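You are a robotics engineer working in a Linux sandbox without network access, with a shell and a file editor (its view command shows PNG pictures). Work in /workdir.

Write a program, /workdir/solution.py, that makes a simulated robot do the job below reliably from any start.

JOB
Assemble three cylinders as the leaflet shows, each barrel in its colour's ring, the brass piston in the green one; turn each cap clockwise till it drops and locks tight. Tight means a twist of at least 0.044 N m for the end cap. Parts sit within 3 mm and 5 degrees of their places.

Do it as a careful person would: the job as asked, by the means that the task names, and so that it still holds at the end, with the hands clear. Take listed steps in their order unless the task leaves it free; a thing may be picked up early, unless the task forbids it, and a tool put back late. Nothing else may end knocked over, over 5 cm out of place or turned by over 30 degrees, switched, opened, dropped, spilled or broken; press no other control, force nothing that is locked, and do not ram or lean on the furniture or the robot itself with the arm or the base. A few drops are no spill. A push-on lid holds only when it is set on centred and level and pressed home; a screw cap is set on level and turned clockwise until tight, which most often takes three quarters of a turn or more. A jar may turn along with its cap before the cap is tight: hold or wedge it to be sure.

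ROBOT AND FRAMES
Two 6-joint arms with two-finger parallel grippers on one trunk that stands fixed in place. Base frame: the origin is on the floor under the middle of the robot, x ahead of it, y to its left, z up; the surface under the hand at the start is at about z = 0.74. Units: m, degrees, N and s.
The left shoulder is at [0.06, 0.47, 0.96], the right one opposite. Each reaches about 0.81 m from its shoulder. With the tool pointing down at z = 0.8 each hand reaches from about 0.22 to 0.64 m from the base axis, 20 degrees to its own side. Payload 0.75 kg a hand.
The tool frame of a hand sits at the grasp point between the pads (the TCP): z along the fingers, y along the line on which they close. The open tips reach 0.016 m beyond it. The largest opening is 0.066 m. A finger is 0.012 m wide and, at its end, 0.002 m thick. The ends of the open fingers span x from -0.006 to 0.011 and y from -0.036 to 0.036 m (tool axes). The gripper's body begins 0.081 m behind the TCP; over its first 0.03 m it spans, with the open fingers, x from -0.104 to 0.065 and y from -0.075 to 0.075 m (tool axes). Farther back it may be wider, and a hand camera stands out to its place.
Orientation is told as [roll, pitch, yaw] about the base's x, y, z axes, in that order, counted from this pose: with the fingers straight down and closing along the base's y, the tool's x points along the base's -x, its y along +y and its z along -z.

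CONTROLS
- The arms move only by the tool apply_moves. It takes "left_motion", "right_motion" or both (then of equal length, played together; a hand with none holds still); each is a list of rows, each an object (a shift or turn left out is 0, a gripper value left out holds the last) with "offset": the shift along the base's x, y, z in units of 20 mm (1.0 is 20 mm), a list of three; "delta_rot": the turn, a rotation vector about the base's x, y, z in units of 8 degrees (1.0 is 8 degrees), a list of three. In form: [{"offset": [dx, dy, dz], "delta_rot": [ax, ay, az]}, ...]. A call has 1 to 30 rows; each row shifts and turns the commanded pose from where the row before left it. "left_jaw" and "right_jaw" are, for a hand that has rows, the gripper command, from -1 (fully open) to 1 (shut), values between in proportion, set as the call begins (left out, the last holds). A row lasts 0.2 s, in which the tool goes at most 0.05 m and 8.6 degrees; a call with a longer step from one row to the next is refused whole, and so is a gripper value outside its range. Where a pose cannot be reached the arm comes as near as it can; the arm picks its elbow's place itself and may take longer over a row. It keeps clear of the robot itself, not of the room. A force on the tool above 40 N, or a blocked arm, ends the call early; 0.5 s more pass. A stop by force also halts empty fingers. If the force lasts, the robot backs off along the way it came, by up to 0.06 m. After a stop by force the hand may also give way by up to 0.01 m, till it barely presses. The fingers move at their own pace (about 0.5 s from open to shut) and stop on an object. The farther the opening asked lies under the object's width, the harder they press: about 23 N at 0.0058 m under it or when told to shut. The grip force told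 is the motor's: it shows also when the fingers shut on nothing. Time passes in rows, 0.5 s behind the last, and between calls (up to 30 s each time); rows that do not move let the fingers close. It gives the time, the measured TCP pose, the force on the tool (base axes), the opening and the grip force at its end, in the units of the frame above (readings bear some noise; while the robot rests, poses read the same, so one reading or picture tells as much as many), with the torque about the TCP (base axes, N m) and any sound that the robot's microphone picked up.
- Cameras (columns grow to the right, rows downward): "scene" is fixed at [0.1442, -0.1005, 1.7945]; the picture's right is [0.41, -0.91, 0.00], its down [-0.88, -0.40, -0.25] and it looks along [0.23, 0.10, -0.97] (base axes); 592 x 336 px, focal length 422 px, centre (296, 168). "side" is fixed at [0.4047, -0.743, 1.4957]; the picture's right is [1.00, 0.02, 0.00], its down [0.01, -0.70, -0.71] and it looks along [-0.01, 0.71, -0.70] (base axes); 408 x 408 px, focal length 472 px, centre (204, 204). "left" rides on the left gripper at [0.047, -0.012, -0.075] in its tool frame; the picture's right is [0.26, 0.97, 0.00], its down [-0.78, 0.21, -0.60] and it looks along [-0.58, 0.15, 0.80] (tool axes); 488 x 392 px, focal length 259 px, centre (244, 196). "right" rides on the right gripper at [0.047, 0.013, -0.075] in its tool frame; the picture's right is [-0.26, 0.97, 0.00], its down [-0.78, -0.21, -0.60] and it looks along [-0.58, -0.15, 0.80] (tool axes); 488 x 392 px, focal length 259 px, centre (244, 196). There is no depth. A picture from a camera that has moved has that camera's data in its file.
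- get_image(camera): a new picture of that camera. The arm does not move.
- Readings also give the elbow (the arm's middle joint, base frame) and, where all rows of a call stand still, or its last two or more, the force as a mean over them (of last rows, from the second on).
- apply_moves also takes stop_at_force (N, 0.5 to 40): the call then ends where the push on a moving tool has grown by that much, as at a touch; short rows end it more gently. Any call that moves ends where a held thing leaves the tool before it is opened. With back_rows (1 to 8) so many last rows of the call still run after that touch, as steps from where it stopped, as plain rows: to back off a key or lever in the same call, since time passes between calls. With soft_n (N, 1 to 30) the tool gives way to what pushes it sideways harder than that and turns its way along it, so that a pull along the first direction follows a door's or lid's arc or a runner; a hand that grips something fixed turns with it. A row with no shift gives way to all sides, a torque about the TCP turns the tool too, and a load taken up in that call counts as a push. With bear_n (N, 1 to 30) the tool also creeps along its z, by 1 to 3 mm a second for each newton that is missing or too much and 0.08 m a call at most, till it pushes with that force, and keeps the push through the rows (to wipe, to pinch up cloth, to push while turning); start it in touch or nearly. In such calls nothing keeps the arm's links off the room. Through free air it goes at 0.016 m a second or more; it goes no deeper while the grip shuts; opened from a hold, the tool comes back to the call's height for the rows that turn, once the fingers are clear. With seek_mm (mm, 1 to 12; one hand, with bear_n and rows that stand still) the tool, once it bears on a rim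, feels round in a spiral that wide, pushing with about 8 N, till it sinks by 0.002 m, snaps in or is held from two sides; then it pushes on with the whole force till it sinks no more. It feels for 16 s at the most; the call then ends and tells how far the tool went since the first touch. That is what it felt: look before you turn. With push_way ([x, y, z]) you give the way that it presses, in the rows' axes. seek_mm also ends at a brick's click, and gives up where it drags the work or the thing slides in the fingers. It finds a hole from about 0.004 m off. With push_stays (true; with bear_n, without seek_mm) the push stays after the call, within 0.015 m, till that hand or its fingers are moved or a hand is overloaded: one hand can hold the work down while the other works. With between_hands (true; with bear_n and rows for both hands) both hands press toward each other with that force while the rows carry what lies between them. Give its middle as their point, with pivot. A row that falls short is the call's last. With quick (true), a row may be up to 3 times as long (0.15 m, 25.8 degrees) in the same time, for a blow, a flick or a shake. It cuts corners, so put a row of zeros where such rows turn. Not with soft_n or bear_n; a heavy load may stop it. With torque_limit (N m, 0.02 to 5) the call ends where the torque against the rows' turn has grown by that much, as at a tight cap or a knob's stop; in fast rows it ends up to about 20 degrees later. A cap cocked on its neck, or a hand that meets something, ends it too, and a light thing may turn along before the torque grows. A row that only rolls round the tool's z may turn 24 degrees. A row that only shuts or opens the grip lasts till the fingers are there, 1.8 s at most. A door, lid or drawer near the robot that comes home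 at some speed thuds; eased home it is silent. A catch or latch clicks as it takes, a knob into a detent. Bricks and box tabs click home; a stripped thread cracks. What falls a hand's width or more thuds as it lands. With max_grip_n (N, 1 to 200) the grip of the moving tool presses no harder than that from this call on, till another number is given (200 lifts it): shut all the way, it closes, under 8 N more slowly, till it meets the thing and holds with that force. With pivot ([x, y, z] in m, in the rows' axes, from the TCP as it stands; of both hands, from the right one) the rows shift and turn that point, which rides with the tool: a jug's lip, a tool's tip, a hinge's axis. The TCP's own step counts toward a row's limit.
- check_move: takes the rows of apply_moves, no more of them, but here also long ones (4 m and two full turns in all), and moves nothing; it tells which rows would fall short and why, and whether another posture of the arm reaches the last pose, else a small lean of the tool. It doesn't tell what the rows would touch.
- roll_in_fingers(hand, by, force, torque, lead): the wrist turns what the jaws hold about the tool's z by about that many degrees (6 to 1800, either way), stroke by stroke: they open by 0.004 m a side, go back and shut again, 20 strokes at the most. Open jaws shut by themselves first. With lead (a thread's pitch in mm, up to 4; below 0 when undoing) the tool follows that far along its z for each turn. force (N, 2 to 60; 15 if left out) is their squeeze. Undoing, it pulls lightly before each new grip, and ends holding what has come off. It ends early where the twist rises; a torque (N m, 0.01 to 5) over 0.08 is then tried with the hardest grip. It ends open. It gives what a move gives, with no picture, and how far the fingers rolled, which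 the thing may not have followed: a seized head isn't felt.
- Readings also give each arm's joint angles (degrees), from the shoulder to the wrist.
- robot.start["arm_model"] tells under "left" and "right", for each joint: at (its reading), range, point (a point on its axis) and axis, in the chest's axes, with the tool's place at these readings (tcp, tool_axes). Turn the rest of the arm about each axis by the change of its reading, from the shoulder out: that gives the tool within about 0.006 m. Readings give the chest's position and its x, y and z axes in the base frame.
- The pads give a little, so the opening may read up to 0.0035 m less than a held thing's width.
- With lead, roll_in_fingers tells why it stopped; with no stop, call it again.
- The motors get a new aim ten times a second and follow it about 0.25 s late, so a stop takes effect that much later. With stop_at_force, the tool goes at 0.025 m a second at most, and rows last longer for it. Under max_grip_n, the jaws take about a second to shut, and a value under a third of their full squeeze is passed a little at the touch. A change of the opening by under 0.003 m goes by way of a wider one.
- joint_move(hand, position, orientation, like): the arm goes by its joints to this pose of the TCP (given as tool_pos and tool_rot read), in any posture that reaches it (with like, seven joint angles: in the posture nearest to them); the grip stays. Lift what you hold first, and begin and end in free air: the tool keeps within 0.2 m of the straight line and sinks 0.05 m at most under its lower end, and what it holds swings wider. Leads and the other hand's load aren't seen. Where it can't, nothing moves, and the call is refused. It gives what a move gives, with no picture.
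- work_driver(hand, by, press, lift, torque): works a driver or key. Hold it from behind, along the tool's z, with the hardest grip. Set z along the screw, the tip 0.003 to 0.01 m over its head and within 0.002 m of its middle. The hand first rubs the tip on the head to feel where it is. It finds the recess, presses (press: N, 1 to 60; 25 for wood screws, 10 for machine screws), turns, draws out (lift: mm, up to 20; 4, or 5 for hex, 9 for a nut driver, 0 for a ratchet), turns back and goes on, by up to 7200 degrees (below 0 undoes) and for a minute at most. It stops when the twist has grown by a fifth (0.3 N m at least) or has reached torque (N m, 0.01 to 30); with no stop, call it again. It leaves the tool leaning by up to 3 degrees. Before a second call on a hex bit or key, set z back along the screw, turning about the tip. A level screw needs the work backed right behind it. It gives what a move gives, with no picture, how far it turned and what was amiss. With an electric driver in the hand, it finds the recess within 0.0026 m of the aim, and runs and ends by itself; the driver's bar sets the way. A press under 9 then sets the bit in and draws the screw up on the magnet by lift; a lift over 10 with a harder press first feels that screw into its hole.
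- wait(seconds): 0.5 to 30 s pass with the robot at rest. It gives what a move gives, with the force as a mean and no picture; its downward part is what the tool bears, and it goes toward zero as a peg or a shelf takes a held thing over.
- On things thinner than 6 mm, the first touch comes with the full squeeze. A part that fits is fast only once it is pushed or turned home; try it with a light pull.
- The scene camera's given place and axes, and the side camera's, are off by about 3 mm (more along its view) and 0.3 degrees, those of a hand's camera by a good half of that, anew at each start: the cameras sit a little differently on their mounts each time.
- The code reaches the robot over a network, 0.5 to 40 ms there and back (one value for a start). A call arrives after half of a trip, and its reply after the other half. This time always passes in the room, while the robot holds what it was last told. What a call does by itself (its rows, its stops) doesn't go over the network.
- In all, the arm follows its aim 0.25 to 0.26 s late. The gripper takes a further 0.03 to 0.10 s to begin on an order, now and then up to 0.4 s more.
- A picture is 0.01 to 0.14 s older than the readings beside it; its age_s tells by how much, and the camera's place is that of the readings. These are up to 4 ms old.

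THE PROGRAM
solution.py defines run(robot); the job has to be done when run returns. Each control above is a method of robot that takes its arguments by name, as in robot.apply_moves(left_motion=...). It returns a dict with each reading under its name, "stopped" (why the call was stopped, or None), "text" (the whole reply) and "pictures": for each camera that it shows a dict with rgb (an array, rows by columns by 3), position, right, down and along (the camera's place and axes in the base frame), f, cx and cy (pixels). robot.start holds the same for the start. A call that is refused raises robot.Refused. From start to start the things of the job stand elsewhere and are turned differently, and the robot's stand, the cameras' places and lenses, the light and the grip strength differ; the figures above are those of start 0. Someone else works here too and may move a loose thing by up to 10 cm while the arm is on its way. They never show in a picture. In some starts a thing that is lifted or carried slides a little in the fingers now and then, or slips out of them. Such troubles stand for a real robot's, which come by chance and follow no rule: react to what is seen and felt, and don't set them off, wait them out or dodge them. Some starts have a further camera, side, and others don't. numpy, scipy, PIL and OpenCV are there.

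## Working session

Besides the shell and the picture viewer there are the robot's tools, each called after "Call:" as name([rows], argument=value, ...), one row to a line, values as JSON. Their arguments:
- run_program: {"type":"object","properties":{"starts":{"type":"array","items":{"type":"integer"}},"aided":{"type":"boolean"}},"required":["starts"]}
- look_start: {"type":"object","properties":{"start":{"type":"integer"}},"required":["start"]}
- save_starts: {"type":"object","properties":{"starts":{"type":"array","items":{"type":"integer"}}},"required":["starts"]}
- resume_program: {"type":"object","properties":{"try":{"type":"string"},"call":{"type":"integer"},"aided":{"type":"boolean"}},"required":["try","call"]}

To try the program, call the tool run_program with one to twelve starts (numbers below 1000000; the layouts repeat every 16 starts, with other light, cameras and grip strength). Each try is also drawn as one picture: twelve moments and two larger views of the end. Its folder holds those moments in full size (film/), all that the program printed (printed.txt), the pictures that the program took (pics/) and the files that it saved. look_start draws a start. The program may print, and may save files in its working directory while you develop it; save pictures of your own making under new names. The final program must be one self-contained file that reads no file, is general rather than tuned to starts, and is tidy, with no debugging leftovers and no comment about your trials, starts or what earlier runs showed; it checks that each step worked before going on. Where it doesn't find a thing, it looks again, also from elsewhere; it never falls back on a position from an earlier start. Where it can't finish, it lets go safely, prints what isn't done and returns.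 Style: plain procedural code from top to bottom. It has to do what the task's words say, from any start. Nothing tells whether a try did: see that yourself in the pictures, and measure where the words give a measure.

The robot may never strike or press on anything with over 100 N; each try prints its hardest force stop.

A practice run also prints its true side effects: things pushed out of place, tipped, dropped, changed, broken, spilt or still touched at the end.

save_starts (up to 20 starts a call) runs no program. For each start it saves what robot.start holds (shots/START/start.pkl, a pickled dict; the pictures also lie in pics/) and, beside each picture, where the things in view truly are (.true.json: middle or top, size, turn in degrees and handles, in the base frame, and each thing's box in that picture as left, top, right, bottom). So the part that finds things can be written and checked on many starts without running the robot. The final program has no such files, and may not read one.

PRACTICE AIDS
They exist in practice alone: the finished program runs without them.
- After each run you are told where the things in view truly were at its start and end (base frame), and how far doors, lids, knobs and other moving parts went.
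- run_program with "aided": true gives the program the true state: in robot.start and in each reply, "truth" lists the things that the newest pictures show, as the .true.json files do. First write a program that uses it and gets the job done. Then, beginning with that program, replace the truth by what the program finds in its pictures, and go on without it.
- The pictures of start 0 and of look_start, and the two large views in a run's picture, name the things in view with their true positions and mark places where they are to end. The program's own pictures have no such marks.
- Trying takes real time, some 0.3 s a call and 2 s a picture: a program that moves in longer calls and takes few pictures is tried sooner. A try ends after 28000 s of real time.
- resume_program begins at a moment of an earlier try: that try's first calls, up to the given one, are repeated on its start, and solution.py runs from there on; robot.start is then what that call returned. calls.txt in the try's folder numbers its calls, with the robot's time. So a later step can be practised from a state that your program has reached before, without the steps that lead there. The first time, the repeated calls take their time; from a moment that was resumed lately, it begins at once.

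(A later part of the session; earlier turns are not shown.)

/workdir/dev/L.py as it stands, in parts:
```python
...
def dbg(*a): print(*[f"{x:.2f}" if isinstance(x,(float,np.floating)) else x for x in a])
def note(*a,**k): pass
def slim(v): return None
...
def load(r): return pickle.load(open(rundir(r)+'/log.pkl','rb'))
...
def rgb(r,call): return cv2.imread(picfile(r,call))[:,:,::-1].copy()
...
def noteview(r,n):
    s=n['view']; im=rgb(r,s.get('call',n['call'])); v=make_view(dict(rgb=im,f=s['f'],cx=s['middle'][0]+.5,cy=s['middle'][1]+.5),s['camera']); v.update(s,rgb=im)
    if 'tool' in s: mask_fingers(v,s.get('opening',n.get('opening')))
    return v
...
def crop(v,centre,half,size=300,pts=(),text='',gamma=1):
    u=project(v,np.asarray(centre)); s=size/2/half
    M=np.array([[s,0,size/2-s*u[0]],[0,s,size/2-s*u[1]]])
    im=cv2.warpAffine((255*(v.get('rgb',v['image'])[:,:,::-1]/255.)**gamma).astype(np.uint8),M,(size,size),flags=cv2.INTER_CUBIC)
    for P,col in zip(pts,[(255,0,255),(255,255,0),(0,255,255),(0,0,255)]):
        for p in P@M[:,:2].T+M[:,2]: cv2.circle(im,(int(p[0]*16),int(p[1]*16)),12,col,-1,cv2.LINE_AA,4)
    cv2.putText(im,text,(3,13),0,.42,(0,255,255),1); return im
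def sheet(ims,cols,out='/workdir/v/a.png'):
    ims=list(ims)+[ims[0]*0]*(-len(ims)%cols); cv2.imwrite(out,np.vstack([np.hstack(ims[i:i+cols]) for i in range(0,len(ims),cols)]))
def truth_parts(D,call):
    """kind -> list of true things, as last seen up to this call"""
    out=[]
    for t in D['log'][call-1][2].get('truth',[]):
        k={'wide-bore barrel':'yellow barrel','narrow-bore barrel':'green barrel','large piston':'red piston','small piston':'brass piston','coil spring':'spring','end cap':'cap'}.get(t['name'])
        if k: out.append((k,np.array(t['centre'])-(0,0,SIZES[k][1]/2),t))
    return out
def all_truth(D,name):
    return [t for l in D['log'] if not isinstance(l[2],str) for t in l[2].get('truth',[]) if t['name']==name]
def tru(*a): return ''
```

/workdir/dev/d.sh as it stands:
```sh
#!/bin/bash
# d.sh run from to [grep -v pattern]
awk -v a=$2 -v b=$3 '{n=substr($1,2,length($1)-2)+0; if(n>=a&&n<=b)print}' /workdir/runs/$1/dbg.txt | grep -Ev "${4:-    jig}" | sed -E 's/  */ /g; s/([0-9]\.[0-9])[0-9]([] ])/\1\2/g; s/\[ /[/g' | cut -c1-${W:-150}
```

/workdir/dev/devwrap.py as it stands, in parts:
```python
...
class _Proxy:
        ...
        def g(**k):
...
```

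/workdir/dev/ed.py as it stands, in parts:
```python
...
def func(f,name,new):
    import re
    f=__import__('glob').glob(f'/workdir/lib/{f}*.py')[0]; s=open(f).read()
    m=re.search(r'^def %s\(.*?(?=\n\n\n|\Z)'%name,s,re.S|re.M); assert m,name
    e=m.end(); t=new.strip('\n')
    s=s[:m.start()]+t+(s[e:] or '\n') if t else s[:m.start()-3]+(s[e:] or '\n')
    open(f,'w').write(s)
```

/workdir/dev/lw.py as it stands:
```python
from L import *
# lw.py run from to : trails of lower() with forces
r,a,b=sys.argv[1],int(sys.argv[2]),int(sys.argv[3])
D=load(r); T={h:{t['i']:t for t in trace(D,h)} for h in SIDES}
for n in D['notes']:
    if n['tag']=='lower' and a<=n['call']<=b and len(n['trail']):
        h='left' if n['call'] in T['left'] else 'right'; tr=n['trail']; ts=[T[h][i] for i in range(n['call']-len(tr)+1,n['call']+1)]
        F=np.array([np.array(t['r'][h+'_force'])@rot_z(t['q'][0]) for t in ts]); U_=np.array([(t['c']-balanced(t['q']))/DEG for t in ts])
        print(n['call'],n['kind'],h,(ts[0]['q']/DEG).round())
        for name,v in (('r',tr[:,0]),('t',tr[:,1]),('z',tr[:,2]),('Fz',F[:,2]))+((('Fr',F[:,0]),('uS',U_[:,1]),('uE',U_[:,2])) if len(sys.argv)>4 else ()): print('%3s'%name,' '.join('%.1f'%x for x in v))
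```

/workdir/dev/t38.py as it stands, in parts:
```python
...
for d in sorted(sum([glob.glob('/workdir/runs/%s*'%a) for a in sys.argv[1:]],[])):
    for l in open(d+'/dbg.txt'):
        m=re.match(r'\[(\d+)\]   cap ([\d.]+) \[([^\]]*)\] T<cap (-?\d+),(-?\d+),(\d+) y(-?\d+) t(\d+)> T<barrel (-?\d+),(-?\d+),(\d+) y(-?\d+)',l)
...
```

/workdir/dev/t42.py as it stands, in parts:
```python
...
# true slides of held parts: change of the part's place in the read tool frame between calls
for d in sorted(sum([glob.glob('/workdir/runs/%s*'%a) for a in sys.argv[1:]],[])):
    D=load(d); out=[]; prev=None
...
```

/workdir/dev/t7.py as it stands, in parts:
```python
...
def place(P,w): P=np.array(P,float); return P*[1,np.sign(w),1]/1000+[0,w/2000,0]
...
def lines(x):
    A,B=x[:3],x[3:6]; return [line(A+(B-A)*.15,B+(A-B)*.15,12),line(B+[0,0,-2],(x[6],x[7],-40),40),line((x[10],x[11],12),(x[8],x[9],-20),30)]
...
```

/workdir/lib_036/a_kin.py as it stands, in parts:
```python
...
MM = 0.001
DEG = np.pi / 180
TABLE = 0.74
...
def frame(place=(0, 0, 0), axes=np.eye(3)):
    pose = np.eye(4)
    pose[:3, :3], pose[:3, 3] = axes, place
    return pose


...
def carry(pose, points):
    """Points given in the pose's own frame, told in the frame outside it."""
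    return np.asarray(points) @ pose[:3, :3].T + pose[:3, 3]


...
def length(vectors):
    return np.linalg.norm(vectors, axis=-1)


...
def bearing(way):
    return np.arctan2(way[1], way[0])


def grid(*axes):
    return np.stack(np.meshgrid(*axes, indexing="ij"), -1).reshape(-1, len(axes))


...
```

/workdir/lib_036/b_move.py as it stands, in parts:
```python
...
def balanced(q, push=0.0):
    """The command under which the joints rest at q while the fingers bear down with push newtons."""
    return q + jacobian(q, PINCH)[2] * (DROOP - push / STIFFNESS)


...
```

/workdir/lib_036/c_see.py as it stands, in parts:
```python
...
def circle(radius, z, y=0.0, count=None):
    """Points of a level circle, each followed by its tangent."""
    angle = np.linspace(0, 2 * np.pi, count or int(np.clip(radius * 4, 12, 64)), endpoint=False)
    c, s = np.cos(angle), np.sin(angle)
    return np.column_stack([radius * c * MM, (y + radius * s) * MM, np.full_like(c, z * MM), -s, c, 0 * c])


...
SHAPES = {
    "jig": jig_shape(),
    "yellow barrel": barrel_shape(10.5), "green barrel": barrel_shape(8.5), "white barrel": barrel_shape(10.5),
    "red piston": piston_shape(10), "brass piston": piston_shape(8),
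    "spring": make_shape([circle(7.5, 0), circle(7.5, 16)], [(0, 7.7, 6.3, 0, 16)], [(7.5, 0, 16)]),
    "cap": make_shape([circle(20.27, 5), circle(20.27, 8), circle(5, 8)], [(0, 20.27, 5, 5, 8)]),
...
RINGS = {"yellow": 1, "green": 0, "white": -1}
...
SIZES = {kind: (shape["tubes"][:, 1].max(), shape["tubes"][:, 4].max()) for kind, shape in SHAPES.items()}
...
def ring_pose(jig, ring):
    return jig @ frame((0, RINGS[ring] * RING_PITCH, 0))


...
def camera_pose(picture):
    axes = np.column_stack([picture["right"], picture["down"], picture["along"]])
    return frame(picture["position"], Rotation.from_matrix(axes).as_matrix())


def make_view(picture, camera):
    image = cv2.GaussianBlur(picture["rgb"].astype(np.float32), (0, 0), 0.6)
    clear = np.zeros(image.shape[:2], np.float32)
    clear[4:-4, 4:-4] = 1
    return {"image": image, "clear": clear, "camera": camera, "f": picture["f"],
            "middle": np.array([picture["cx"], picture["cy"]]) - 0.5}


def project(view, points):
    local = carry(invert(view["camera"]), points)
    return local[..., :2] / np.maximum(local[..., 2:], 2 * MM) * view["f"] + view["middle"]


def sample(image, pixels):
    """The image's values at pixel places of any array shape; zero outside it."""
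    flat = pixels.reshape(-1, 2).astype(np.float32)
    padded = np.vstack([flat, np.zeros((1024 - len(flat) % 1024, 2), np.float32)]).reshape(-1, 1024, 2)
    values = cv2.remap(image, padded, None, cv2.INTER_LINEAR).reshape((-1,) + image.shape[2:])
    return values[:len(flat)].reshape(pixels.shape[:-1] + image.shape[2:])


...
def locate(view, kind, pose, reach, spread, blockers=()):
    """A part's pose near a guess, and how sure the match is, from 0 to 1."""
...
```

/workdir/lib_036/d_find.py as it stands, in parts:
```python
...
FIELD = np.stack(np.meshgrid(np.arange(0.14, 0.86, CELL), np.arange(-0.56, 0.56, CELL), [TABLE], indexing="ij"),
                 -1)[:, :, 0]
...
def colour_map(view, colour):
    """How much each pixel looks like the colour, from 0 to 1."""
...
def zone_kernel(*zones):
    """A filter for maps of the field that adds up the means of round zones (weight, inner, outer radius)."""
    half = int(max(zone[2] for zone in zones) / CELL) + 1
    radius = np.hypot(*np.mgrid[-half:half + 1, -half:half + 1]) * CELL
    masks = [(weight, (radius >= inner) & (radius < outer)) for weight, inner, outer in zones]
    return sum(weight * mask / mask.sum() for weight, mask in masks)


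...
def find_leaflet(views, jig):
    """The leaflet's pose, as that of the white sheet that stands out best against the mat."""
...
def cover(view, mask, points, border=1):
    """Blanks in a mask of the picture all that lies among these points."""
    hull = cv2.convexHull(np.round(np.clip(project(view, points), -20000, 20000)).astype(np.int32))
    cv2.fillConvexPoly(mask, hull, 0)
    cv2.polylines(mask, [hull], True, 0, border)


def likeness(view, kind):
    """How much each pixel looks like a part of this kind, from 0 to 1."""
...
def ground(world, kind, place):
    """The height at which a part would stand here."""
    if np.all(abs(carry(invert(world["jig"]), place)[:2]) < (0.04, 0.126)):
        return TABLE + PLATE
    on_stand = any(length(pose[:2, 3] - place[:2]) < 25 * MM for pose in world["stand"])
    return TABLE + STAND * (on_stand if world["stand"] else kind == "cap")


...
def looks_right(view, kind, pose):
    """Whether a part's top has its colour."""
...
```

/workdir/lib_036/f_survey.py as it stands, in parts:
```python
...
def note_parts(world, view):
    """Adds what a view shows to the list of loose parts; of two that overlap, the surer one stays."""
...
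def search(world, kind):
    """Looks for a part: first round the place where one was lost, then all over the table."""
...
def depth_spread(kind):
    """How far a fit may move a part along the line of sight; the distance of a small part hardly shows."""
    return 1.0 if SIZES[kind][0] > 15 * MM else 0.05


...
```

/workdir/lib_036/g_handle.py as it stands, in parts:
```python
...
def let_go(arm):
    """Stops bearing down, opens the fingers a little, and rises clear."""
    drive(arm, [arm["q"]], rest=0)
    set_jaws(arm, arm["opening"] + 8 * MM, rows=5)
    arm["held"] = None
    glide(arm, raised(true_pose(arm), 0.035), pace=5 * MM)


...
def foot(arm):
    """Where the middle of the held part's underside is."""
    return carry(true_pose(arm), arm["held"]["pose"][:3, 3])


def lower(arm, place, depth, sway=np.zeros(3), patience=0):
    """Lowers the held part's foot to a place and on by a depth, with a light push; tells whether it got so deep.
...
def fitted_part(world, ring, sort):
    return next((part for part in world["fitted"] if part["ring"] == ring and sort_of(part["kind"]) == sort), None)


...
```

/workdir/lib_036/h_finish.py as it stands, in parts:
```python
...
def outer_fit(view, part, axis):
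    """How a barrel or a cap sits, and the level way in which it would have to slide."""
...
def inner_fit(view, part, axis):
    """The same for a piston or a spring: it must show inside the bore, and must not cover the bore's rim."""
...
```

View /workdir/v/a.png

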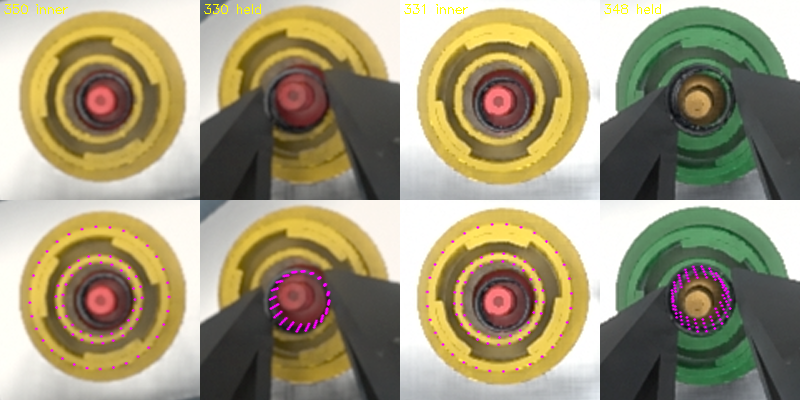

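```bash
cd /workdir/dev && cat > t50.py <<'EOF'
from L import *
import re
S=[]
for d in sorted(sum([glob.glob('/workdir/runs/%s*'%a) for a in sys.argv[1:]],[])):
    r=d.split('/')[-1]; D=load(r); lines={int(l[1:l.index(']')]):l for l in open(d+'/dbg.txt') if '  inner ' in l}
    for n in D['notes']:
        if n['tag']!='inner': continue
        l=lines[n['call']]; k,axis=n['fits'][0]; v=noteview(r,n)
        spring='True' not in l and 'False' not in l
        m=re.search(r'T<\w+ (-?\d+),(-?\d+),(\d+)',l)
        if m and int(m.group(3))>771: continue
        P=np.array([sample(v['image'],project(v,carry(axis,circle(rad,23,count=60)[:,:3]))) for rad in np.arange(0,21,0.5)])
        S.append((r,n['call'],k,spring,P))
pickle.dump(S,open('/tmp/inner.pkl','wb')); print(len(S))
EOF
python3 t50.py 033 034 035 036 037; cat > t51.py <<'EOF'
from L import *
S=pickle.load(open('/tmp/inner.pkl','rb'))
def old(P,bore):
    bare=np.median(P[int(2*(bore+1))],0); c=P[9:int(2*bore)]
    return np.percentile((3*c[...,:2].max(2)-2*c[...,2]).min(0)/bare.max(),15)
def m2(P,bore):
    c=P[9:int(2*bore)]; stem=np.median(P[5],0)
    return np.percentile(c[...,0].min(0)/stem[0],30)
def m3(P,bore):
    c=P[9:int(2*bore)]; stem=np.median(P[5],0)
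    return np.percentile((3*c[...,:2].max(2)-2*c[...,2]).min(0)/stem[0],40)
for f in (old,m2,m3):
  for k,b in (('yellow barrel',10.5),('green barrel',8.5),('white barrel',10.5)):
    a=np.sort([f(s[4],b) for s in S if s[2]==k and s[3]]); e=np.sort([f(s[4],b) for s in S if s[2]==k and not s[3]])
    ref={s[0]:f(s[4],b) for s in S if s[2]==k and not s[3]}; ratio=np.sort([f(s[4],b)/ref[s[0]] for s in S if s[2]==k and s[3] and s[0] in ref])
    print(f.__name__,k,'with',a[0].round(2),np.median(a).round(2),a[-4:],'without',e[:4],np.median(e).round(2),e[-1].round(2),'ratio',np.median(ratio).round(2),ratio[-3:])
EOF
python3 t51.py; python3 lw.py 037_start38 370 410 x;  python3 lw.py 037_start41 365 372 x
```

```text
118
old yellow barrel with 0.03 0.11 [0.18 0.18 0.19 0.28] without [0.68 0.73 0.74 0.74] 0.81 0.88 ratio 0.14 [0.22 0.22 0.31]
old green barrel with -0.0 0.07 [0.12 0.15 0.16 0.17] without [0.3  0.3  0.33 0.33] 0.36 0.55 ratio 0.17 [0.42 0.42 0.48]
old white barrel with -0.0 0.08 [0.11 0.18 0.19 0.2 ] without [0.34 0.36 0.37 0.38] 0.51 0.69 ratio 0.15 [0.31 0.33 0.35]
m2 yellow barrel with 0.1 0.16 [0.2  0.21 0.22 0.23] without [0.34 0.34 0.34 0.35] 0.36 0.42 ratio 0.44 [0.57 0.58 0.6 ]
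m2 green barrel with 0.05 0.07 [0.1  0.12 0.12 0.13] without [0.13 0.13 0.13 0.14] 0.15 0.18 ratio 0.46 [0.74 0.77 0.94]
m2 white barrel with 0.1 0.14 [0.2  0.22 0.22 0.27] without [0.34 0.35 0.35 0.35] 0.37 0.43 ratio 0.38 [0.56 0.57 0.68]
m3 yellow barrel with 0.09 0.23 [0.3  0.33 0.34 0.36] without [0.72 0.72 0.73 0.75] 0.81 0.9 ratio 0.29 [0.37 0.4  0.44]
m3 green barrel with 0.04 0.09 [0.14 0.15 0.15 0.15] without [0.22 0.23 0.24 0.24] 0.25 0.29 ratio 0.36 [0.58 0.58 0.62]
m3 white barrel with 0.09 0.17 [0.27 0.28 0.32 0.36] without [0.39 0.41 0.43 0.45] 0.54 0.67 ratio 0.33 [0.48 0.56 0.58]
377 spring right [  51.   46.   71.  -26.   56. -122.]
  r 1.2 1.0 -0.7 -0.9 -1.1 -0.8 -0.1 0.2 -0.2 -0.7 -0.9 0.3 -0.0 0.8 0.7 0.3 0.6 0.4 1.0 1.1 1.1 1.4 1.3 1.7 1.6 1.6
  t 0.2 -0.6 0.2 -0.0 -0.7 -0.9 0.0 0.1 0.3 0.1 -0.7 -0.3 -0.4 -0.1 -0.2 -0.1 -0.1 -0.2 -0.3 -0.2 -0.2 0.1 -0.4 -0.2 -0.3 -0.2
  z 7.8 7.6 6.3 4.5 2.8 1.6 1.3 0.8 -1.0 -2.7 -4.4 -4.5 -4.6 -4.7 -4.8 -4.9 -4.8 -4.8 -4.6 -4.9 -4.8 -5.0 -4.8 -4.8 -4.9 -4.9
 Fz 1.1 0.6 0.7 1.0 0.7 0.5 1.8 0.8 1.0 1.0 1.6 1.6 2.5 3.5 3.8 4.0 5.3 3.8 3.1 5.4 4.1 4.5 3.3 4.8 6.8 4.6
 Fr 0.7 -0.8 -3.2 -4.5 -2.9 -1.6 -1.5 -0.8 -1.9 0.9 -1.2 -0.1 -3.0 -2.0 -3.7 -3.9 -3.9 -0.9 -2.8 -3.0 -4.4 -3.5 -1.9 -6.2 -4.5 -6.8
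 uS 0.6 0.7 0.7 0.7 0.6 0.6 0.8 0.8 0.8 0.8 0.7 0.8 0.9 0.9 0.9 0.9 0.9 0.9 0.9 0.9 0.8 0.8 0.8 0.8 0.9 0.8
 uE -0.1 -0.2 -0.1 -0.1 -0.0 0.0 0.0 -0.0 -0.0 -0.1 0.2 -0.0 0.0 -0.0 -0.1 -0.0 0.0 -0.0 -0.1 -0.1 -0.0 -0.1 -0.1 -0.1 -0.1 -0.1
410 spring right [  51.   46.   71.  -26.   56. -122.]
  r 0.7 -0.2 -0.8 -1.2 -0.6 -0.0 0.0 -0.1 0.4 0.9 0.8 0.5 0.7 0.7 1.5 1.4 2.0 1.3 1.9 1.6 2.1 1.8 1.8 1.7 0.7 0.9 2.7 1.8 2.2
  t 0.5 -0.1 -0.8 -0.9 0.2 0.3 -0.5 -0.6 0.0 0.2 0.4 0.2 0.4 0.3 0.4 0.1 -0.2 -0.4 -0.4 -0.6 -0.6 -0.3 -0.3 -0.4 -0.8 -0.6 -0.5 -0.4 -0.4
  z 7.8 7.6 5.4 3.5 1.8 1.4 0.1 0.1 -0.0 0.0 -0.2 -0.2 -0.2 -0.2 -0.1 -0.9 -1.8 -3.0 -4.0 -4.2 -4.1 -4.5 -4.3 -4.6 -4.3 -4.3 -4.1 -4.6 -4.4
 Fz 0.7 1.4 0.4 0.5 0.4 1.0 2.1 2.7 1.6 1.3 3.2 3.7 3.2 2.9 1.8 1.1 1.4 1.2 1.0 2.0 3.4 4.8 3.8 7.1 2.3 4.5 7.3 6.5 5.3
 Fr 0.4 -3.8 -4.2 -2.8 -1.9 -3.5 -3.8 -4.6 -1.1 1.2 -0.4 -1.9 -1.5 -0.5 -1.1 -0.8 0.5 -1.4 -2.0 -2.2 -3.3 -0.0 -3.8 -1.7 -2.8 -2.5 -4.4 -3.8 -5.6
 uS 0.5 0.7 0.5 0.5 0.5 0.5 0.5 0.5 0.6 0.7 0.8 0.8 0.7 0.7 0.7 0.7 0.7 0.7 0.7 0.8 0.9 0.9 0.9 0.9 0.9 1.0 1.0 1.0 1.0
 uE -0.1 -0.1 -0.1 0.0 0.1 0.1 0.2 0.2 0.3 0.2 0.2 0.2 0.1 0.1 0.1 0.0 0.1 0.0 0.0 0.0 0.1 0.1 -0.1 -0.0 -0.0 -0.1 -0.1 -0.2 -0.3
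371 spring right [ 56.  54.  58. -31.  61. -91.]
  r 1.9 1.0 -0.2 -0.6 0.2 -1.0 -0.9 -1.0 -0.9 -0.6 0.8 -0.8 -0.4 0.3 0.2 -0.4 -0.2 -0.7 -0.9 -0.4 -0.3 -0.3 -0.7 -0.8 -0.8 -1.0 -1.0 -0.4 -0.1 -1.1 -0.7 -1.0 -1.3 -1.2 -0.8 -0.4 -0.6
  t 0.2 -0.4 -0.8 -1.0 -0.4 -0.2 -0.6 -0.3 -0.3 -0.4 1.1 0.7 0.6 1.1 0.7 -0.1 -0.2 -0.2 -0.2 -0.2 -0.3 -0.2 -0.0 0.2 -0.4 -0.3 -0.3 -0.2 0.1 0.4 0.2 0.6 0.3 0.1 -0.8 -0.6 -1.0
  z 8.5 7.1 5.7 5.5 4.6 1.8 1.5 1.3 1.1 1.1 -0.7 -3.7 -4.2 -4.3 -4.3 -4.2 -4.2 -4.2 -4.1 -4.4 -4.5 -4.5 -4.2 -4.2 -4.0 -4.1 -4.1 -4.3 -4.3 -4.1 -4.2 -4.3 -4.0 -4.0 -4.5 -4.7 -4.6
 Fz 1.1 1.0 0.7 0.8 1.5 0.6 2.5 3.5 4.2 4.8 1.0 1.0 2.0 2.6 3.3 2.3 1.9 2.3 4.3 4.4 4.1 4.3 2.5 3.0 2.8 2.4 4.3 2.0 3.3 1.5 2.8 2.3 3.6 1.1 3.6 1.3 3.3
 Fr 0.8 -1.6 -1.8 -0.9 1.1 1.5 1.8 -1.8 -4.4 -5.8 -1.3 -3.0 -2.6 -5.2 -5.5 -2.5 0.8 -1.7 -1.8 -4.2 1.9 -0.6 -3.6 -2.9 0.6 1.6 -0.9 -2.9 -4.9 -3.1 2.5 -2.0 -2.8 -0.8 -3.3 -1.5 -2.4
 uS 0.6 0.6 0.6 0.7 0.8 0.9 1.0 1.1 0.9 0.9 0.8 0.6 0.6 0.7 0.7 0.7 0.7 0.8 0.9 0.8 0.8 0.8 0.8 0.9 0.9 0.9 1.0 0.8 0.8 0.7 0.8 0.9 0.9 0.9 0.8 0.8 0.9
 uE 0.3 0.3 0.3 0.4 0.3 -0.2 0.0 -0.1 0.3 -0.0 0.1 0.0 0.2 0.2 0.3 0.3 0.2 0.2 0.2 0.3 0.2 0.0 0.2 0.1 0.0 0.0 -0.0 0.1 0.1 0.4 0.2 0.2 0.2 0.1 0.2 0.1 0.2
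```

```bash
cd /workdir && grep PARTS runs/037_start42/dbg.txt; W=170 dev/d.sh 037_start42 110 200 | head -30; cd dev; cat > t52.py <<'EOF'
from L import *
# t52.py run x y z from to : crops of a place in all search/survey views
r=sys.argv[1]; p=np.array(sys.argv[2:5],float); a,b=int(sys.argv[5]),int(sys.argv[6]); D=load(r); A=[]
for n in D['notes']:
    if n['tag'] in('search','survey') and a<=n['view']['call']<=b:
        v=noteview(r,n); u=project(v,p)
        if sample(v['clear'],u[None])[0]>0.5: A.append(crop(v,p,50,160,text='%d %.2f'%(n['view']['call'],length(p-v['camera'][:3,3])/(v['camera'][2,3]-TABLE))))
sheet(A[:18],6)
EOF
python3 t52.py 037_start42 0.316 -0.06 0.752 0 200
```

```text
[40] PARTS brass piston 326,-113 0.80 | cap 324,-306 1.00 | cap 344,-251 1.00 | cap 362,-199 0.90 | green barrel 370,159 0.89 | red piston 412,-142 0.67 | red piston 516,-165 0.65 | spring 692,-238 0.91 | spring 545,-82 0.80 | yellow barrel 535,62 0.98
[114] barrel 0.8 [-0.4 0.4 -0.6 1.0 0.2 0. ] T<barrel 470,-30,766 y180 t0> T<barrel 470,-30,766 y180 t0>
[114] gap error 1.03
[114] STEP white barrel white
[146] TROUBLE no white barrel is to be seen
[149] STEP white barrel white
[180] TROUBLE no white barrel is to be seen
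[183] STEP white barrel white
[188] examine white barrel 0.9 [2.4 -0.2 0.8] lean 0.0 T<barrel 316,-60,752 y-8 t0>
[188] plan white barrel [313.3 -61.9 740.9] right tilt -20.0 yaw 70.0 cost 0.0 True
[190] examine white barrel 1.0 [-0.4 -1.7 -0.1] lean 0.0 T<barrel 316,-60,752 y-8 t0>
[192] examine white barrel 0.9 [-0.0 -0.2 -0.2 ] lean 0.0 T<barrel 316,-60,752 y-8 t0>
```

View /workdir/v/a.png

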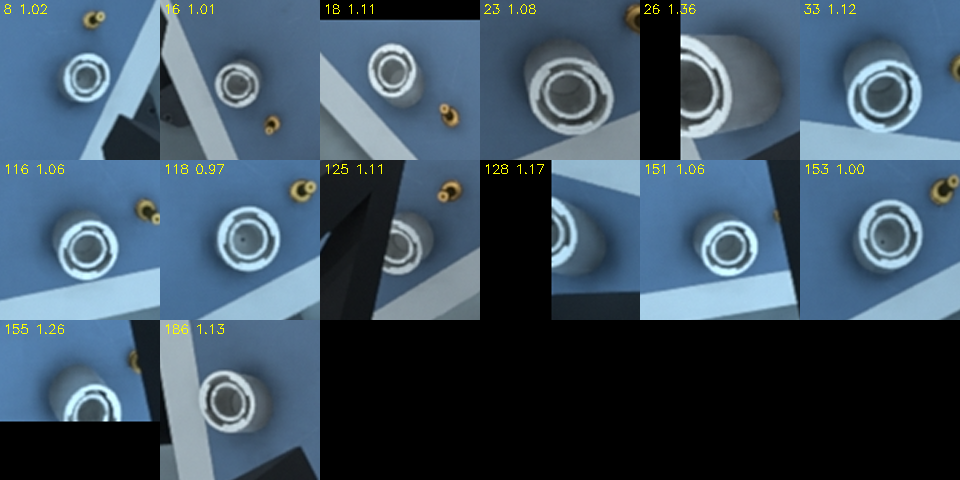

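```bash
cd /workdir/dev; cat > t53.py <<'EOF'
from L import *
for d in sorted(sum([glob.glob('/workdir/runs/%s*'%a) for a in sys.argv[1:]],[])):
    r=d.split('/')[-1]; D=load(r); jig=[n for n in D['notes'] if n['tag']=='mat'][0]['jig']; R={'left':[],'right':[]}
    for n in D['notes']:
        if n['tag']=='survey':
            v=noteview(r,n); h=D['log'][v['call']-1][1]['camera']
            px=project(v,carry(jig,grid([-34,34],np.linspace(-115,115,30),[0])*MM)); ok=sample(v['clear'],px)>0.99
            if ok.sum()<30: continue
            pl=np.median(sample(v['image'],px)[ok],0)
            m=cv2.erode(np.uint8(v['clear']==0),np.ones((21,21)),borderValue=0)>0
            f=np.median(v['image'][m],0)
            mat=np.median(v['image'][colour_map(v,'mat')>0.6],0)
            R[h].append(np.r_[-np.diff(np.log(pl)),pl[1]/100,-np.diff(np.log(f)),f[1]/100,-np.diff(np.log(mat)),mat[1]/100])
    for h in R: print(r[9:],h[0],np.mean(R[h],0),np.std(R[h],0)[[0,1,3,4]])
EOF
python3 t53.py 037
```

```text
32 l [-0.03 -0.02  1.95 -0.04 -0.04  0.32 -0.22 -0.17  1.14] [0.03 0.03 0.02 0.01]
32 r [-0.03 -0.04  2.06 -0.05 -0.05  0.37 -0.22 -0.18  1.28] [0.03 0.03 0.01 0.01]
33 l [-0.05 -0.04  1.87 -0.04 -0.06  0.3  -0.22 -0.2   1.06] [0.02 0.02 0.02 0.01]
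33 r [-0.04 -0.06  1.98 -0.07 -0.1   0.32 -0.23 -0.21  1.22] [0.03 0.04 0.   0.01]
34 l [-0.05 -0.03  1.94 -0.07 -0.07  0.3  -0.23 -0.2   1.07] [0.04 0.03 0.01 0.01]
34 r [-0.05 -0.07  1.77 -0.07 -0.08  0.3  -0.23 -0.21  1.06] [0.03 0.04 0.01 0.01]
35 l [-0.05 -0.04  1.79 -0.07 -0.05  0.28 -0.23 -0.18  0.99] [0.03 0.03 0.02 0.01]
35 r [-0.02 -0.01  1.83 -0.02  0.01  0.28 -0.19 -0.13  0.96] [0.02 0.02 0.01 0.01]
36 l [-0.02 -0.03  2.06 -0.04 -0.08  0.33 -0.21 -0.2   1.25] [0.03 0.03 0.01 0.01]
36 r [-0.04 -0.05  1.94 -0.07 -0.08  0.34 -0.23 -0.2   1.27] [0.03 0.03 0.01 0.01]
37 l [-0.03 -0.08  1.72 -0.01 -0.11  0.25 -0.19 -0.24  0.97] [0.02 0.04 0.01 0.01]
37 r [-0.09 -0.13  1.55 -0.12 -0.15  0.27 -0.28 -0.27  0.95] [0.04 0.05 0.01 0.01]
38 l [-0.02 -0.02  2.03 -0.02 -0.04  0.37 -0.2  -0.16  1.24] [0.02 0.02 0.01 0.01]
38 r [-0.03 -0.04  1.87 -0.04 -0.03  0.37 -0.21 -0.16  1.15] [0.03 0.03 0.01 0.01]
39 l [-0.02 -0.02  1.94 -0.02 -0.03  0.26 -0.19 -0.16  1.04] [0.02 0.03 0.01 0.01]
39 r [-0.04 -0.04  2.04 -0.08 -0.07  0.28 -0.24 -0.19  1.1 ] [0.04 0.04 0.01 0.01]
40 l [-0.06 -0.07  1.78 -0.07 -0.11  0.28 -0.24 -0.24  1.  ] [0.03 0.04 0.01 0.  ]
40 r [-0.05 -0.08  1.68 -0.08 -0.11  0.27 -0.25 -0.24  0.99] [0.04 0.06 0.01 0.01]
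41 l [-0.06 -0.04  1.93 -0.08 -0.05  0.33 -0.24 -0.18  1.18] [0.03 0.02 0.01 0.01]
41 r [-0.08 -0.05  2.07 -0.13 -0.08  0.37 -0.27 -0.2   1.29] [0.06 0.04 0.02 0.01]
42 l [-0.22 -0.14  1.82 -0.32 -0.2   0.3  -0.42 -0.29  1.05] [0.05 0.06 0.02 0.01]
42 r [-0.1  -0.1   1.76 -0.16 -0.12  0.27 -0.29 -0.23  1.05] [0.03 0.05 0.01 0.01]
43 l [-0.02 -0.02  2.15 -0.04 -0.08  0.29 -0.21 -0.2   1.14] [0.02 0.03 0.01 0.01]
43 r [-0.05 -0.06  1.79 -0.06 -0.08  0.31 -0.22 -0.2   1.12] [0.03 0.03 0.02 0.02]
```

```bash
cd /workdir && dev/e <<'EOF'
sub('c','"""A new picture from the hand, with the fingers masked out."""','"""A new picture from the hand, with the fingers masked out and the colours balanced."""')
sub('c','''        cv2.polylines(view["clear"], [hull], True, 0, 7)
    return view
''','''        cv2.polylines(view["clear"], [hull], True, 0, 7)
    balance_colours(view)
    return view
''')
sub('c','def hand_view(arm):','''def balance_colours(view):
    """Takes out the colour cast that shows on the grey fingers."""
    grey = np.median(view["image"][4:-4:3, 4:-4:3][view["clear"][4:-4:3, 4:-4:3] == 0], 0)
    gain = (FINGER_COLOUR / (grey + 1)) ** 0.7
    view["image"] *= np.float32(gain / gain[1])


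def hand_view(arm):''')
sub('c','KNUCKLE_CORNERS = np.array([(18.8','FINGER_COLOUR = np.array([30, 31.5, 33.3])\nKNUCKLE_CORNERS = np.array([(18.8')
sub('g','''        if lower(arm, target[:3, 3], depth * MM, sway, patience=12 * (sort != "cap")):
            return let_go(arm)
        if sort == "cap" and np.all(abs(foot(arm) - target[:3, 3]) < (1.5 * MM, 1.5 * MM, 3 * MM)):
            return let_go(arm)
''','''        lower(arm, target[:3, 3], depth * MM, sway, patience=12 * (sort != "cap"))
        miss = (foot(arm) - target[:3, 3]) / MM
        if miss[2] < -0.6 * depth or (sort == "cap" and np.all(abs(miss) < (1.5, 1.5, 3))):
            return let_go(arm)
''')
sub('g','''    return foot(arm)[2] <= place[2] - depth
''','')
sub('g',', with a light push; tells whether it got so deep.',', with a light push.')
func('h','inner_fit','''def inner_fit(world, view, part, axis):
    """The same for a piston or a spring: it must show inside the bore, and must not cover the bore's rim.

    A spring shows as a ring that is darker than the bore was with the piston alone.
    """
    def around(image, radius):
        return sample(image, project(view, carry(axis, circle(radius, 23, count=60)[:, :3])))

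    bore = SHAPES[part["ring"] + " barrel"]["tubes"][1, 2] / MM
    rim = around(view["image"], bore + 1)
    bare = np.median(rim, 0)
    covered = (length(rim - bare) > 0.3 * length(bare)) & (around(view["clear"], bore + 1) > 0.99)
    colours = np.array([around(view["image"], radius) for radius in np.arange(4.5, bore, 0.5)])
    part["shade"] = np.percentile((3 * colours[..., :2].max(2) - 2 * colours[..., 2]).min(0), 15) / (bare.max() + 1)
    if part["kind"] == "spring":
        there = part["shade"] < 0.65 * fitted_part(world, part["ring"], "piston")["shade"]
    else:
        there = around(colour_map(view, part["kind"].split()[0]), 2.6).mean() > 0.3
    dbg("  inner", part["kind"], there, part["shade"], covered.mean(), tru(axis, part["kind"]))  #D
    note("inner", view=slim(view), fits=[(part["ring"] + " barrel", axis)])  #D
    if covered.mean() > 0.06:
        return "caught", -axis[:3, :3] @ circle(3, 0, count=60)[covered, :3].mean(0)
    return "home" if there else "missing", None
''')
sub('h','''    state, way = (outer_fit if sort in ("barrel", "cap") else inner_fit)(view, part, axis)
''','''    state, way = outer_fit(view, part, axis) if sort in ("barrel", "cap") else inner_fit(world, view, part, axis)
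''')
EOF
sed -i "s/    if 'tool' in s: mask_fingers(v,s.get('opening',n.get('opening')))/    if 'tool' in s: mask_fingers(v,s.get('opening',n.get('opening'))); balance_colours(v)/" dev/L.py; cat dev/tt.py; cat > dev/t54.py <<'EOF'
from L import *
# survey regression: misses and false finds against the truth
dbg=lambda *a:None
K={'wide-bore barrel':'barrel','narrow-bore barrel':'green barrel','large piston':'red piston','small piston':'brass piston','coil spring':'spring','end cap':'cap'}
for d in sorted(sum([glob.glob('/workdir/runs/%s*'%a) for a in sys.argv[1:]],[])):
    r=d.split('/')[-1]; D=load(r); m=[n for n in D['notes'] if n['tag']=='mat'][0]
    w=dict(jig=m['jig'],leaflet=m['leaflet'],stand=[],loose=[],fitted=[],misses=[]); T=[]
    for n in D['notes']:
        if n['tag']=='survey':
            note_parts(w,noteview(r,n))
    for l in D['log'][:m['call']]:
        for t in l[2].get('truth',[]):
            if t['name'] in K and not any(length(np.subtract(t['centre'],u['centre']))<0.005 for u in T): T.append(t)
    same=lambda p,t:K[t['name']] in p['kind'] and length(p['pose'][:2,3]-t['centre'][:2])<0.012
    print(r,'MISS',[(K[t['name']],t['centre'][:2]) for t in T if not any(same(p,t) for p in w['loose'])],'FALSE',[(p['kind'],p['pose'][:2,3],round(float(p['score']),2)) for p in w['loose'] if not any(same(p,t) for t in T)])
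EOF
cd dev; python3 t54.py 037 034
```

```text
from L import *
# tt.py run name from to [x y]: true trail of the thing nearest the working hand
r,name,a,b=sys.argv[1],sys.argv[2],int(sys.argv[3]),int(sys.argv[4]); D=load(r); last=None; out=[]
for i in range(a,min(b,len(D['log']))+1):
    n,k,R=D['log'][i-1]
    if isinstance(R,str) or 'left_tool_pos' not in R: continue
    h='left' if 'left_motion' in k or k.get('hand')=='left' else 'right'
    at=np.array([float(sys.argv[5]),float(sys.argv[6]),760])/1000 if len(sys.argv)>5 else np.array(R[h+'_tool_pos'])
    c=[t for t in R.get('truth',[]) if name in t['name'] and 'stand' not in t['name']]
    if not c: continue
    t=min(c,key=lambda t:length(t['centre']-at)); s='%d,%d,%d y%d t%d'%(*np.round(np.array(t['centre'])*1000),t['yaw'],t['tilt'])
    if s!=last: out.append('%d:%s w%.0f'%(i,s,R[h+'_grip_width']*1000))
    last=s
print(' | '.join(out))
034_start0 MISS [('spring', [0.65, -0.359])] FALSE [('spring', array([0.37, 0.04]), 0.54)]
034_start1 MISS [('brass piston', [0.734, -0.235]), ('spring', [0.363, -0.276])] FALSE [('spring', array([0.28, 0.17]), 0.56)]
034_start12 MISS [] FALSE []
034_start13 MISS [] FALSE [('brass piston', array([0.36, 0.01]), 0.64)]
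034_start14 MISS [] FALSE [('white barrel', array([ 0.42, -0.06]), 0.65)]
034_start15 MISS [] FALSE [('spring', array([ 0.24, -0.25]), 0.54), ('brass piston', array([ 0.45, -0.  ]), 0.7)]
034_start2 MISS [] FALSE []
034_start5 MISS [] FALSE [('brass piston', array([0.43, 0.09]), 0.71)]
034_start6 MISS [] FALSE []
037_start32 MISS [('spring', [0.65, -0.359])] FALSE []
037_start33 MISS [] FALSE []
037_start34 MISS [] FALSE []
037_start35 MISS [] FALSE []
037_start36 MISS [] FALSE []
037_start37 MISS [] FALSE [('brass piston', array([0.43, 0.09]), 0.77)]
037_start38 MISS [] FALSE []
037_start39 MISS [] FALSE [('brass piston', array([ 0.35, -0.06]), 0.62), ('brass piston', array([0.43, 0.09]), 0.61)]
037_start40 MISS [] FALSE [('brass piston', array([0.41, 0.2 ]), 0.63)]
037_start41 MISS [] FALSE [('spring', array([0.25, 0.06]), 0.51), ('white barrel', array([0.46, 0.04]), 0.61)]
037_start42 MISS [('spring', [0.589, -0.24]), ('barrel', [0.316, -0.06])] FALSE []
037_start43 MISS [] FALSE []
```

```bash
cd /workdir/dev; cat > t55.py <<'EOF'
from L import *
r=sys.argv[1]; kind=sys.argv[2]; p=np.array(sys.argv[3:6],float); D=load(r); A=[];B=[]
m=[n for n in D['notes'] if n['tag']=='mat'][0]
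w=dict(jig=m['jig'],leaflet=m['leaflet'],stand=[],loose=[],fitted=[],misses=[])
for n in D['notes']:
    if n['tag']=='survey':
        v=noteview(r,n); u=project(v,p); del v['rgb']
        if sample(v['clear'],u[None])[0]>0.5:
            A.append(crop(dict(v,image=np.clip(v['image'],0,255)),p,50,160,text='%d'%(n['view']['call']))); L=likeness(v,kind).astype(np.float32)
            B.append(crop(dict(v,image=np.clip(np.dstack([L]*3),0,1)*255),p,50,160))
            radius,height=SIZES[kind]; middle=FIELD+(0,0,height*.6); kernel = zone_kernel((1, 0, radius), (-1.5, radius + 7 * MM, radius + 13 * MM))
            resp=cv2.filter2D(sample(L,project(v,middle)),-1,kernel); near=length(FIELD[...,:2]-p[:2])<0.012
            pose,score=locate(v,kind,frame((*p[:2],TABLE)),8*MM,(4,4,depth_spread(kind),.5,.5,.1))
            px=project(v,carry(pose,circle(18.8,25)[:,:3]))
            print(n['view']['call'],resp[near].max().round(2),round(score,2),looks_right(v,kind,pose),np.median(sample(v['image'],px),0),sample(colour_map(v,'white'),px).mean())
k=min(len(A),6); sheet(A[:k]+B[:k],k)
EOF
python3 t55.py 037_start42 spring 0.589 -0.24 0.748; cp ../v/a.png ../v/b.png;  python3 t55.py 037_start42 'white barrel' 0.316 -0.06 0.752; python3 -c "
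import cv2,numpy as np
a,b=cv2.imread('../v/a.png'),cv2.imread('../v/b.png'); w=max(a.shape[1],b.shape[1]); P=lambda x:np.pad(x,((0,0),(0,w-x.shape[1]),(0,0))); cv2.imwrite('../v/a.png',np.vstack([P(a),P(b)]))"
```

```text
20 0.27 0.82 True [ 84.11 105.98 128.45] 0.061556473
8 0.82 0.72 True [208.78 213.86 217.55] 1.0
16 0.86 0.77 True [172.96 176.63 177.9 ] 0.99978054
18 0.64 0.79 True [213.27 214.61 213.18] 1.0
23 0.61 0.96 True [177.52 179.91 178.72] 1.0
26 0.24 0.86 True [205.04 206.97 206.23] 0.484375
33 0.67 0.87 True [215.1  219.17 221.06] 1.0
```

View /workdir/v/a.png

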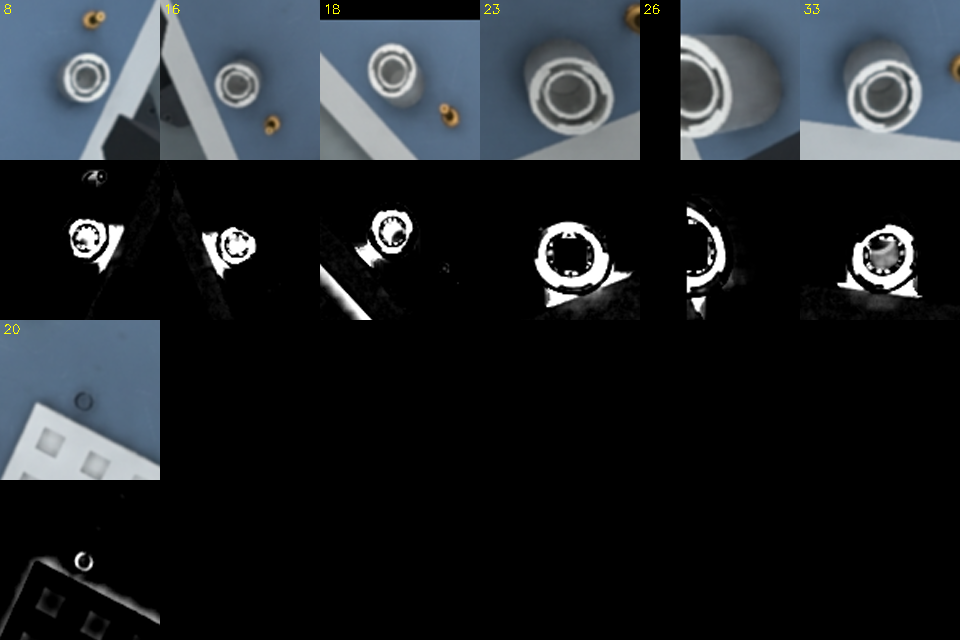

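```bash
cd /workdir/dev; cat > t56.py <<'EOF'
from L import *
for d in sorted(sum([glob.glob('/workdir/runs/%s*'%a) for a in sys.argv[1:]],[])):
    r=d.split('/')[-1]; D=load(r); m=[n for n in D['notes'] if n['tag']=='mat'][0]; t=all_truth(D,'leaflet')[0]
    V=[noteview(r,n) for n in D['notes'] if n['tag']=='survey'][:6]
    c=[i+1 for i,l in enumerate(D['log']) if l[0]=='get_image' and l[1]['camera']=='scene'][0]; p=dict(D['log'][c-1][2]['pictures']['scene'],rgb=rgb(r,c)); s=make_view(p,camera_pose(p))
    E=lambda L:np.r_[(L[:2,3]-t['centre'][:2])/MM,bearing(L[:,0])/DEG-t['yaw']-90].round()
    px=project(s,carry(m['jig'],grid([-34,34],np.linspace(-115,115,30),[0])*MM)); pl=np.median(sample(s['image'],px),0)
    print(r,E(m['leaflet']),E(find_leaflet([s,*V],m['jig'])),E(find_leaflet(V,m['jig'])),-np.diff(np.log(pl)),pl[1].round(),(m['mat']>0).sum())
EOF
python3 t56.py 037 034
```

```text
034_start0 [-0.  1. -0.] [-0.  2. -0.] [-0.  2.  0.] [-0.11 -0.12] 205.0 52425
034_start1 [ 1. -1. -0.] [ 1. -1. -0.] [  4. -32.   0.] [-0.02 -0.05] 226.0 45337
034_start12 [ 2. 12. -1.] [ 2. 12. -1.] [ 2. 13. -0.] [-0.05 -0.12] 145.0 57422
034_start13 [ -4. -25.  -1.] [ -4. -13.  -1.] [ -4. -13.  -1.] [0.01 0.  ] 65.0 54462
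034_start14 [-0.  1.  0.] [-0.  1.  0.] [ 3. 38.  0.] [-0.08 -0.07] 193.0 47287
034_start15 [-2. -3. -0.] [-2. -3. -0.] [-2. -3. -0.] [-0.07 -0.09] 179.0 55002
034_start2 [ 4. -8.  0.] [ 4. -8.  0.] [1. 7. 1.] [-0.04 -0.08] 196.0 56272
034_start5 [  4. -13.  -0.] [ 7. -1. -0.] [  4. -10.  -0.] [-0.08 -0.09] 121.0 52816
034_start6 [ 6. -3. -0.] [ 6. -3. -0.] [ 6. -3. -0.] [-0.01 -0.01] 237.0 59793
037_start32 [ 4. -5. -2.] [ 4. -5. -2.] [ 4. -5. -1.] [-0.  0.] 255.0 47953
037_start33 [-1. -8.  0.] [-1. -8.  0.] [-1. -9.  0.] [-0.05 -0.04] 234.0 46082
037_start34 [ 0. -5.  0.] [ 0. -5.  0.] [-3.  7.  0.] [-0.04 -0.03] 243.0 57026
037_start35 [ 3. 12.  0.] [ 3. 12.  0.] [ 3. -6.  0.] [-0.05 -0.05] 140.0 36418
037_start36 [-4.  0. -0.] [-4.  0. -1.] [-4. -6. -1.] [-0.09 -0.1 ] 137.0 50634
037_start37 [ 9.  0. -0.] [ 9.  0. -0.] [ 6. -9. -0.] [-0.06 -0.1 ] 167.0 53251
037_start38 [ 2. -2.  1.] [-1.  1.  1.] [ 2. -4.  1.] [-0. -0.] 255.0 52051
037_start39 [ 6. -2.  1.] [ 6. -2.  2.] [ 6. -2.  2.] [ 0.   -0.07] 161.0 49697
037_start40 [ 7. -3.  1.] [6. 2. 1.] [  9. -13.   1.] [-0.06 -0.04] 58.0 56859
037_start41 [ 4. -1.  1.] [ 4. -1.  0.] [ 4. -1.  1.] [-0.04 -0.05] 195.0 54762
037_start42 [ 1. -3. -1.] [ 1. -2. -1.] [ 1. 10. -1.] [-0.05 -0.04] 174.0 66744
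037_start43 [-6.  2. -1.] [-6.  2. -1.] [-6.  5.  0.] [-0.01 -0.03] 232.0 44544
```

```bash
cd /workdir/dev; cat > t57.py <<'EOF'
from L import *
r=sys.argv[1]; kind=sys.argv[2]; p=np.array(sys.argv[3:6],float); D=load(r)
m=[n for n in D['notes'] if n['tag']=='mat'][0]
w=dict(jig=m['jig'],leaflet=m['leaflet'],stand=[],loose=[],fitted=[],misses=[])
import L
_l=L.locate
def loc(v,k,g,*a):
    o=_l(v,k,g,*a)
    if length(g[:2,3]-p[:2])<0.03: print(v['call'],k,(g[:2,3]-p[:2])/MM,(o[0][:2,3]-p[:2])/MM,round(o[1],2),looks_right(v,k,o[0]))
    return o
L.locate=loc
for n in D['notes']:
    if n['tag']=='survey': note_parts(w,noteview(r,n))
EOF
python3 t57.py 037_start42 'white barrel' 0.316 -0.06 0.752;python3 t57.py 037_start42 spring 0.589 -0.24 0.748
```

```text
8 spring [ 8. 20.] [ 1.11 16.39] 0.37 False
8 white barrel [-14.  -4.] [-7.12 -4.78] 0.45 True
16 spring [ 8. 22.] [ 2.86 17.01] 0.14 False
16 white barrel [-14.  -2.] [-8.34 -2.59] 0.44 True
18 white barrel [-8. 10.] [-2.09  4.64] 0.45 True
23 spring [ 8. 20.] [ 2.06 15.11] 0.19 False
23 white barrel [-14.   0.] [-8.56 -3.01] 0.32 True
26 spring [22. -4.] [23.07 -4.58] 0.25 False
26 white barrel [-12.  -4.] [-4.37 -1.06] 0.34 True
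33 spring [ 8. 22.] [ 4.24 26.98] 0.22 False
33 white barrel [-12.  -4.] [-7.08 -3.5 ] 0.36 True
36 spring [24.  4.] [21.35  1.83] 0.3 False
33 spring [-3. 10.] [-3.    8.28] 0.0 True
```

```bash
cd /workdir; dev/e <<'EOF'
sub('d','''[:7]:
        guess = frame((*place[:2], ground(world, kind, place)))
        pose, score = locate(view, kind, guess, (12 if kind == "cap" else 5) * MM, (4, 4, depth_spread(kind), 0.5, 0.5, 0.1))
''','''[:12]:
        guess = frame((*place[:2], ground(world, kind, place)))
        pose, score = locate(view, kind, guess, 0.75 * radius, (4, 4, depth_spread(kind), 0.5, 0.5, 0.1))
''')
sub('d','''    for part in world["fitted"]:
        cover(view, marks, carry(part["pose"], SHAPES[part["kind"]]["edges"][:, :3]), 3)
''','''    for part in world["fitted"]:
        cover(view, marks, carry(part["pose"], SHAPES[part["kind"]]["edges"][:, :3]), 3)
    for ring in RINGS if radius < 15 * MM else ():
        cover(view, marks, carry(ring_pose(world["jig"], ring), circle(28, 4)[:, :3]), 3)
''')
EOF
cd dev; python3 t54.py 037 034 033
```

```text
033_start1 MISS [('brass piston', [0.734, -0.235])] FALSE [('spring', array([0.28, 0.17]), 0.54), ('spring', array([ 0.21, -0.28]), 0.71)]
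033_start10 MISS [] FALSE []
033_start11 MISS [] FALSE [('spring', array([0.29, 0.17]), 0.51), ('white barrel', array([ 0.52, -0.01]), 0.6)]
033_start3 MISS [] FALSE []
033_start4 MISS [] FALSE []
033_start7 MISS [] FALSE []
033_start8 MISS [('green barrel', [0.367, 0.123])] FALSE []
033_start9 MISS [('barrel', [0.598, 0.338])] FALSE [('yellow barrel', array([0.61, 0.34]), 0.98), ('spring', array([0.25, 0.07]), 0.49), ('spring', array([ 0.24, -0.24]), 0.56), ('white barrel', array([ 0.47, -0.11]), 0.61)]
034_start0 MISS [('spring', [0.65, -0.359])] FALSE [('spring', array([0.37, 0.04]), 0.54)]
034_start1 MISS [('brass piston', [0.734, -0.235]), ('spring', [0.363, -0.276])] FALSE [('spring', array([0.28, 0.17]), 0.58), ('spring', array([ 0.21, -0.28]), 0.71)]
034_start12 MISS [] FALSE []
034_start13 MISS [] FALSE [('white barrel', array([ 0.46, -0.11]), 0.61)]
034_start14 MISS [] FALSE [('white barrel', array([ 0.42, -0.06]), 0.65)]
034_start15 MISS [] FALSE [('spring', array([ 0.24, -0.25]), 0.54)]
034_start2 MISS [] FALSE []
034_start5 MISS [] FALSE []
034_start6 MISS [] FALSE []
037_start32 MISS [('spring', [0.65, -0.359])] FALSE [('brass piston', array([ 0.4 , -0.13]), 0.62)]
037_start33 MISS [] FALSE []
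037_start34 MISS [] FALSE []
037_start35 MISS [] FALSE [('spring', array([ 0.18, -0.28]), 0.79)]
037_start36 MISS [] FALSE []
037_start37 MISS [] FALSE []
037_start38 MISS [] FALSE []
037_start39 MISS [] FALSE [('brass piston', array([0.43, 0.09]), 0.61)]
037_start40 MISS [] FALSE [('spring', array([ 0.2 , -0.26]), 0.78)]
037_start41 MISS [] FALSE [('spring', array([0.25, 0.06]), 0.51)]
037_start42 MISS [] FALSE []
037_start43 MISS [] FALSE []
```

```bash
cd /workdir/dev; python3 t52.py 037_start35 0.18 -0.28 0.748 0 45; cp ../v/a.png ../v/b.png;  python3 t52.py 037_start40 0.2 -0.26 0.748 0 45; cat > vs.py <<'EOF'
import cv2,numpy as np
a,b=cv2.imread('../v/b.png'),cv2.imread('../v/a.png'); w=max(a.shape[1],b.shape[1]); P=lambda x:np.pad(x,((0,0),(0,w-x.shape[1]),(0,0))); cv2.imwrite('../v/a.png',np.vstack([P(a),P(b)]))
EOF
python3 vs.py
```

```text
(no output)
```

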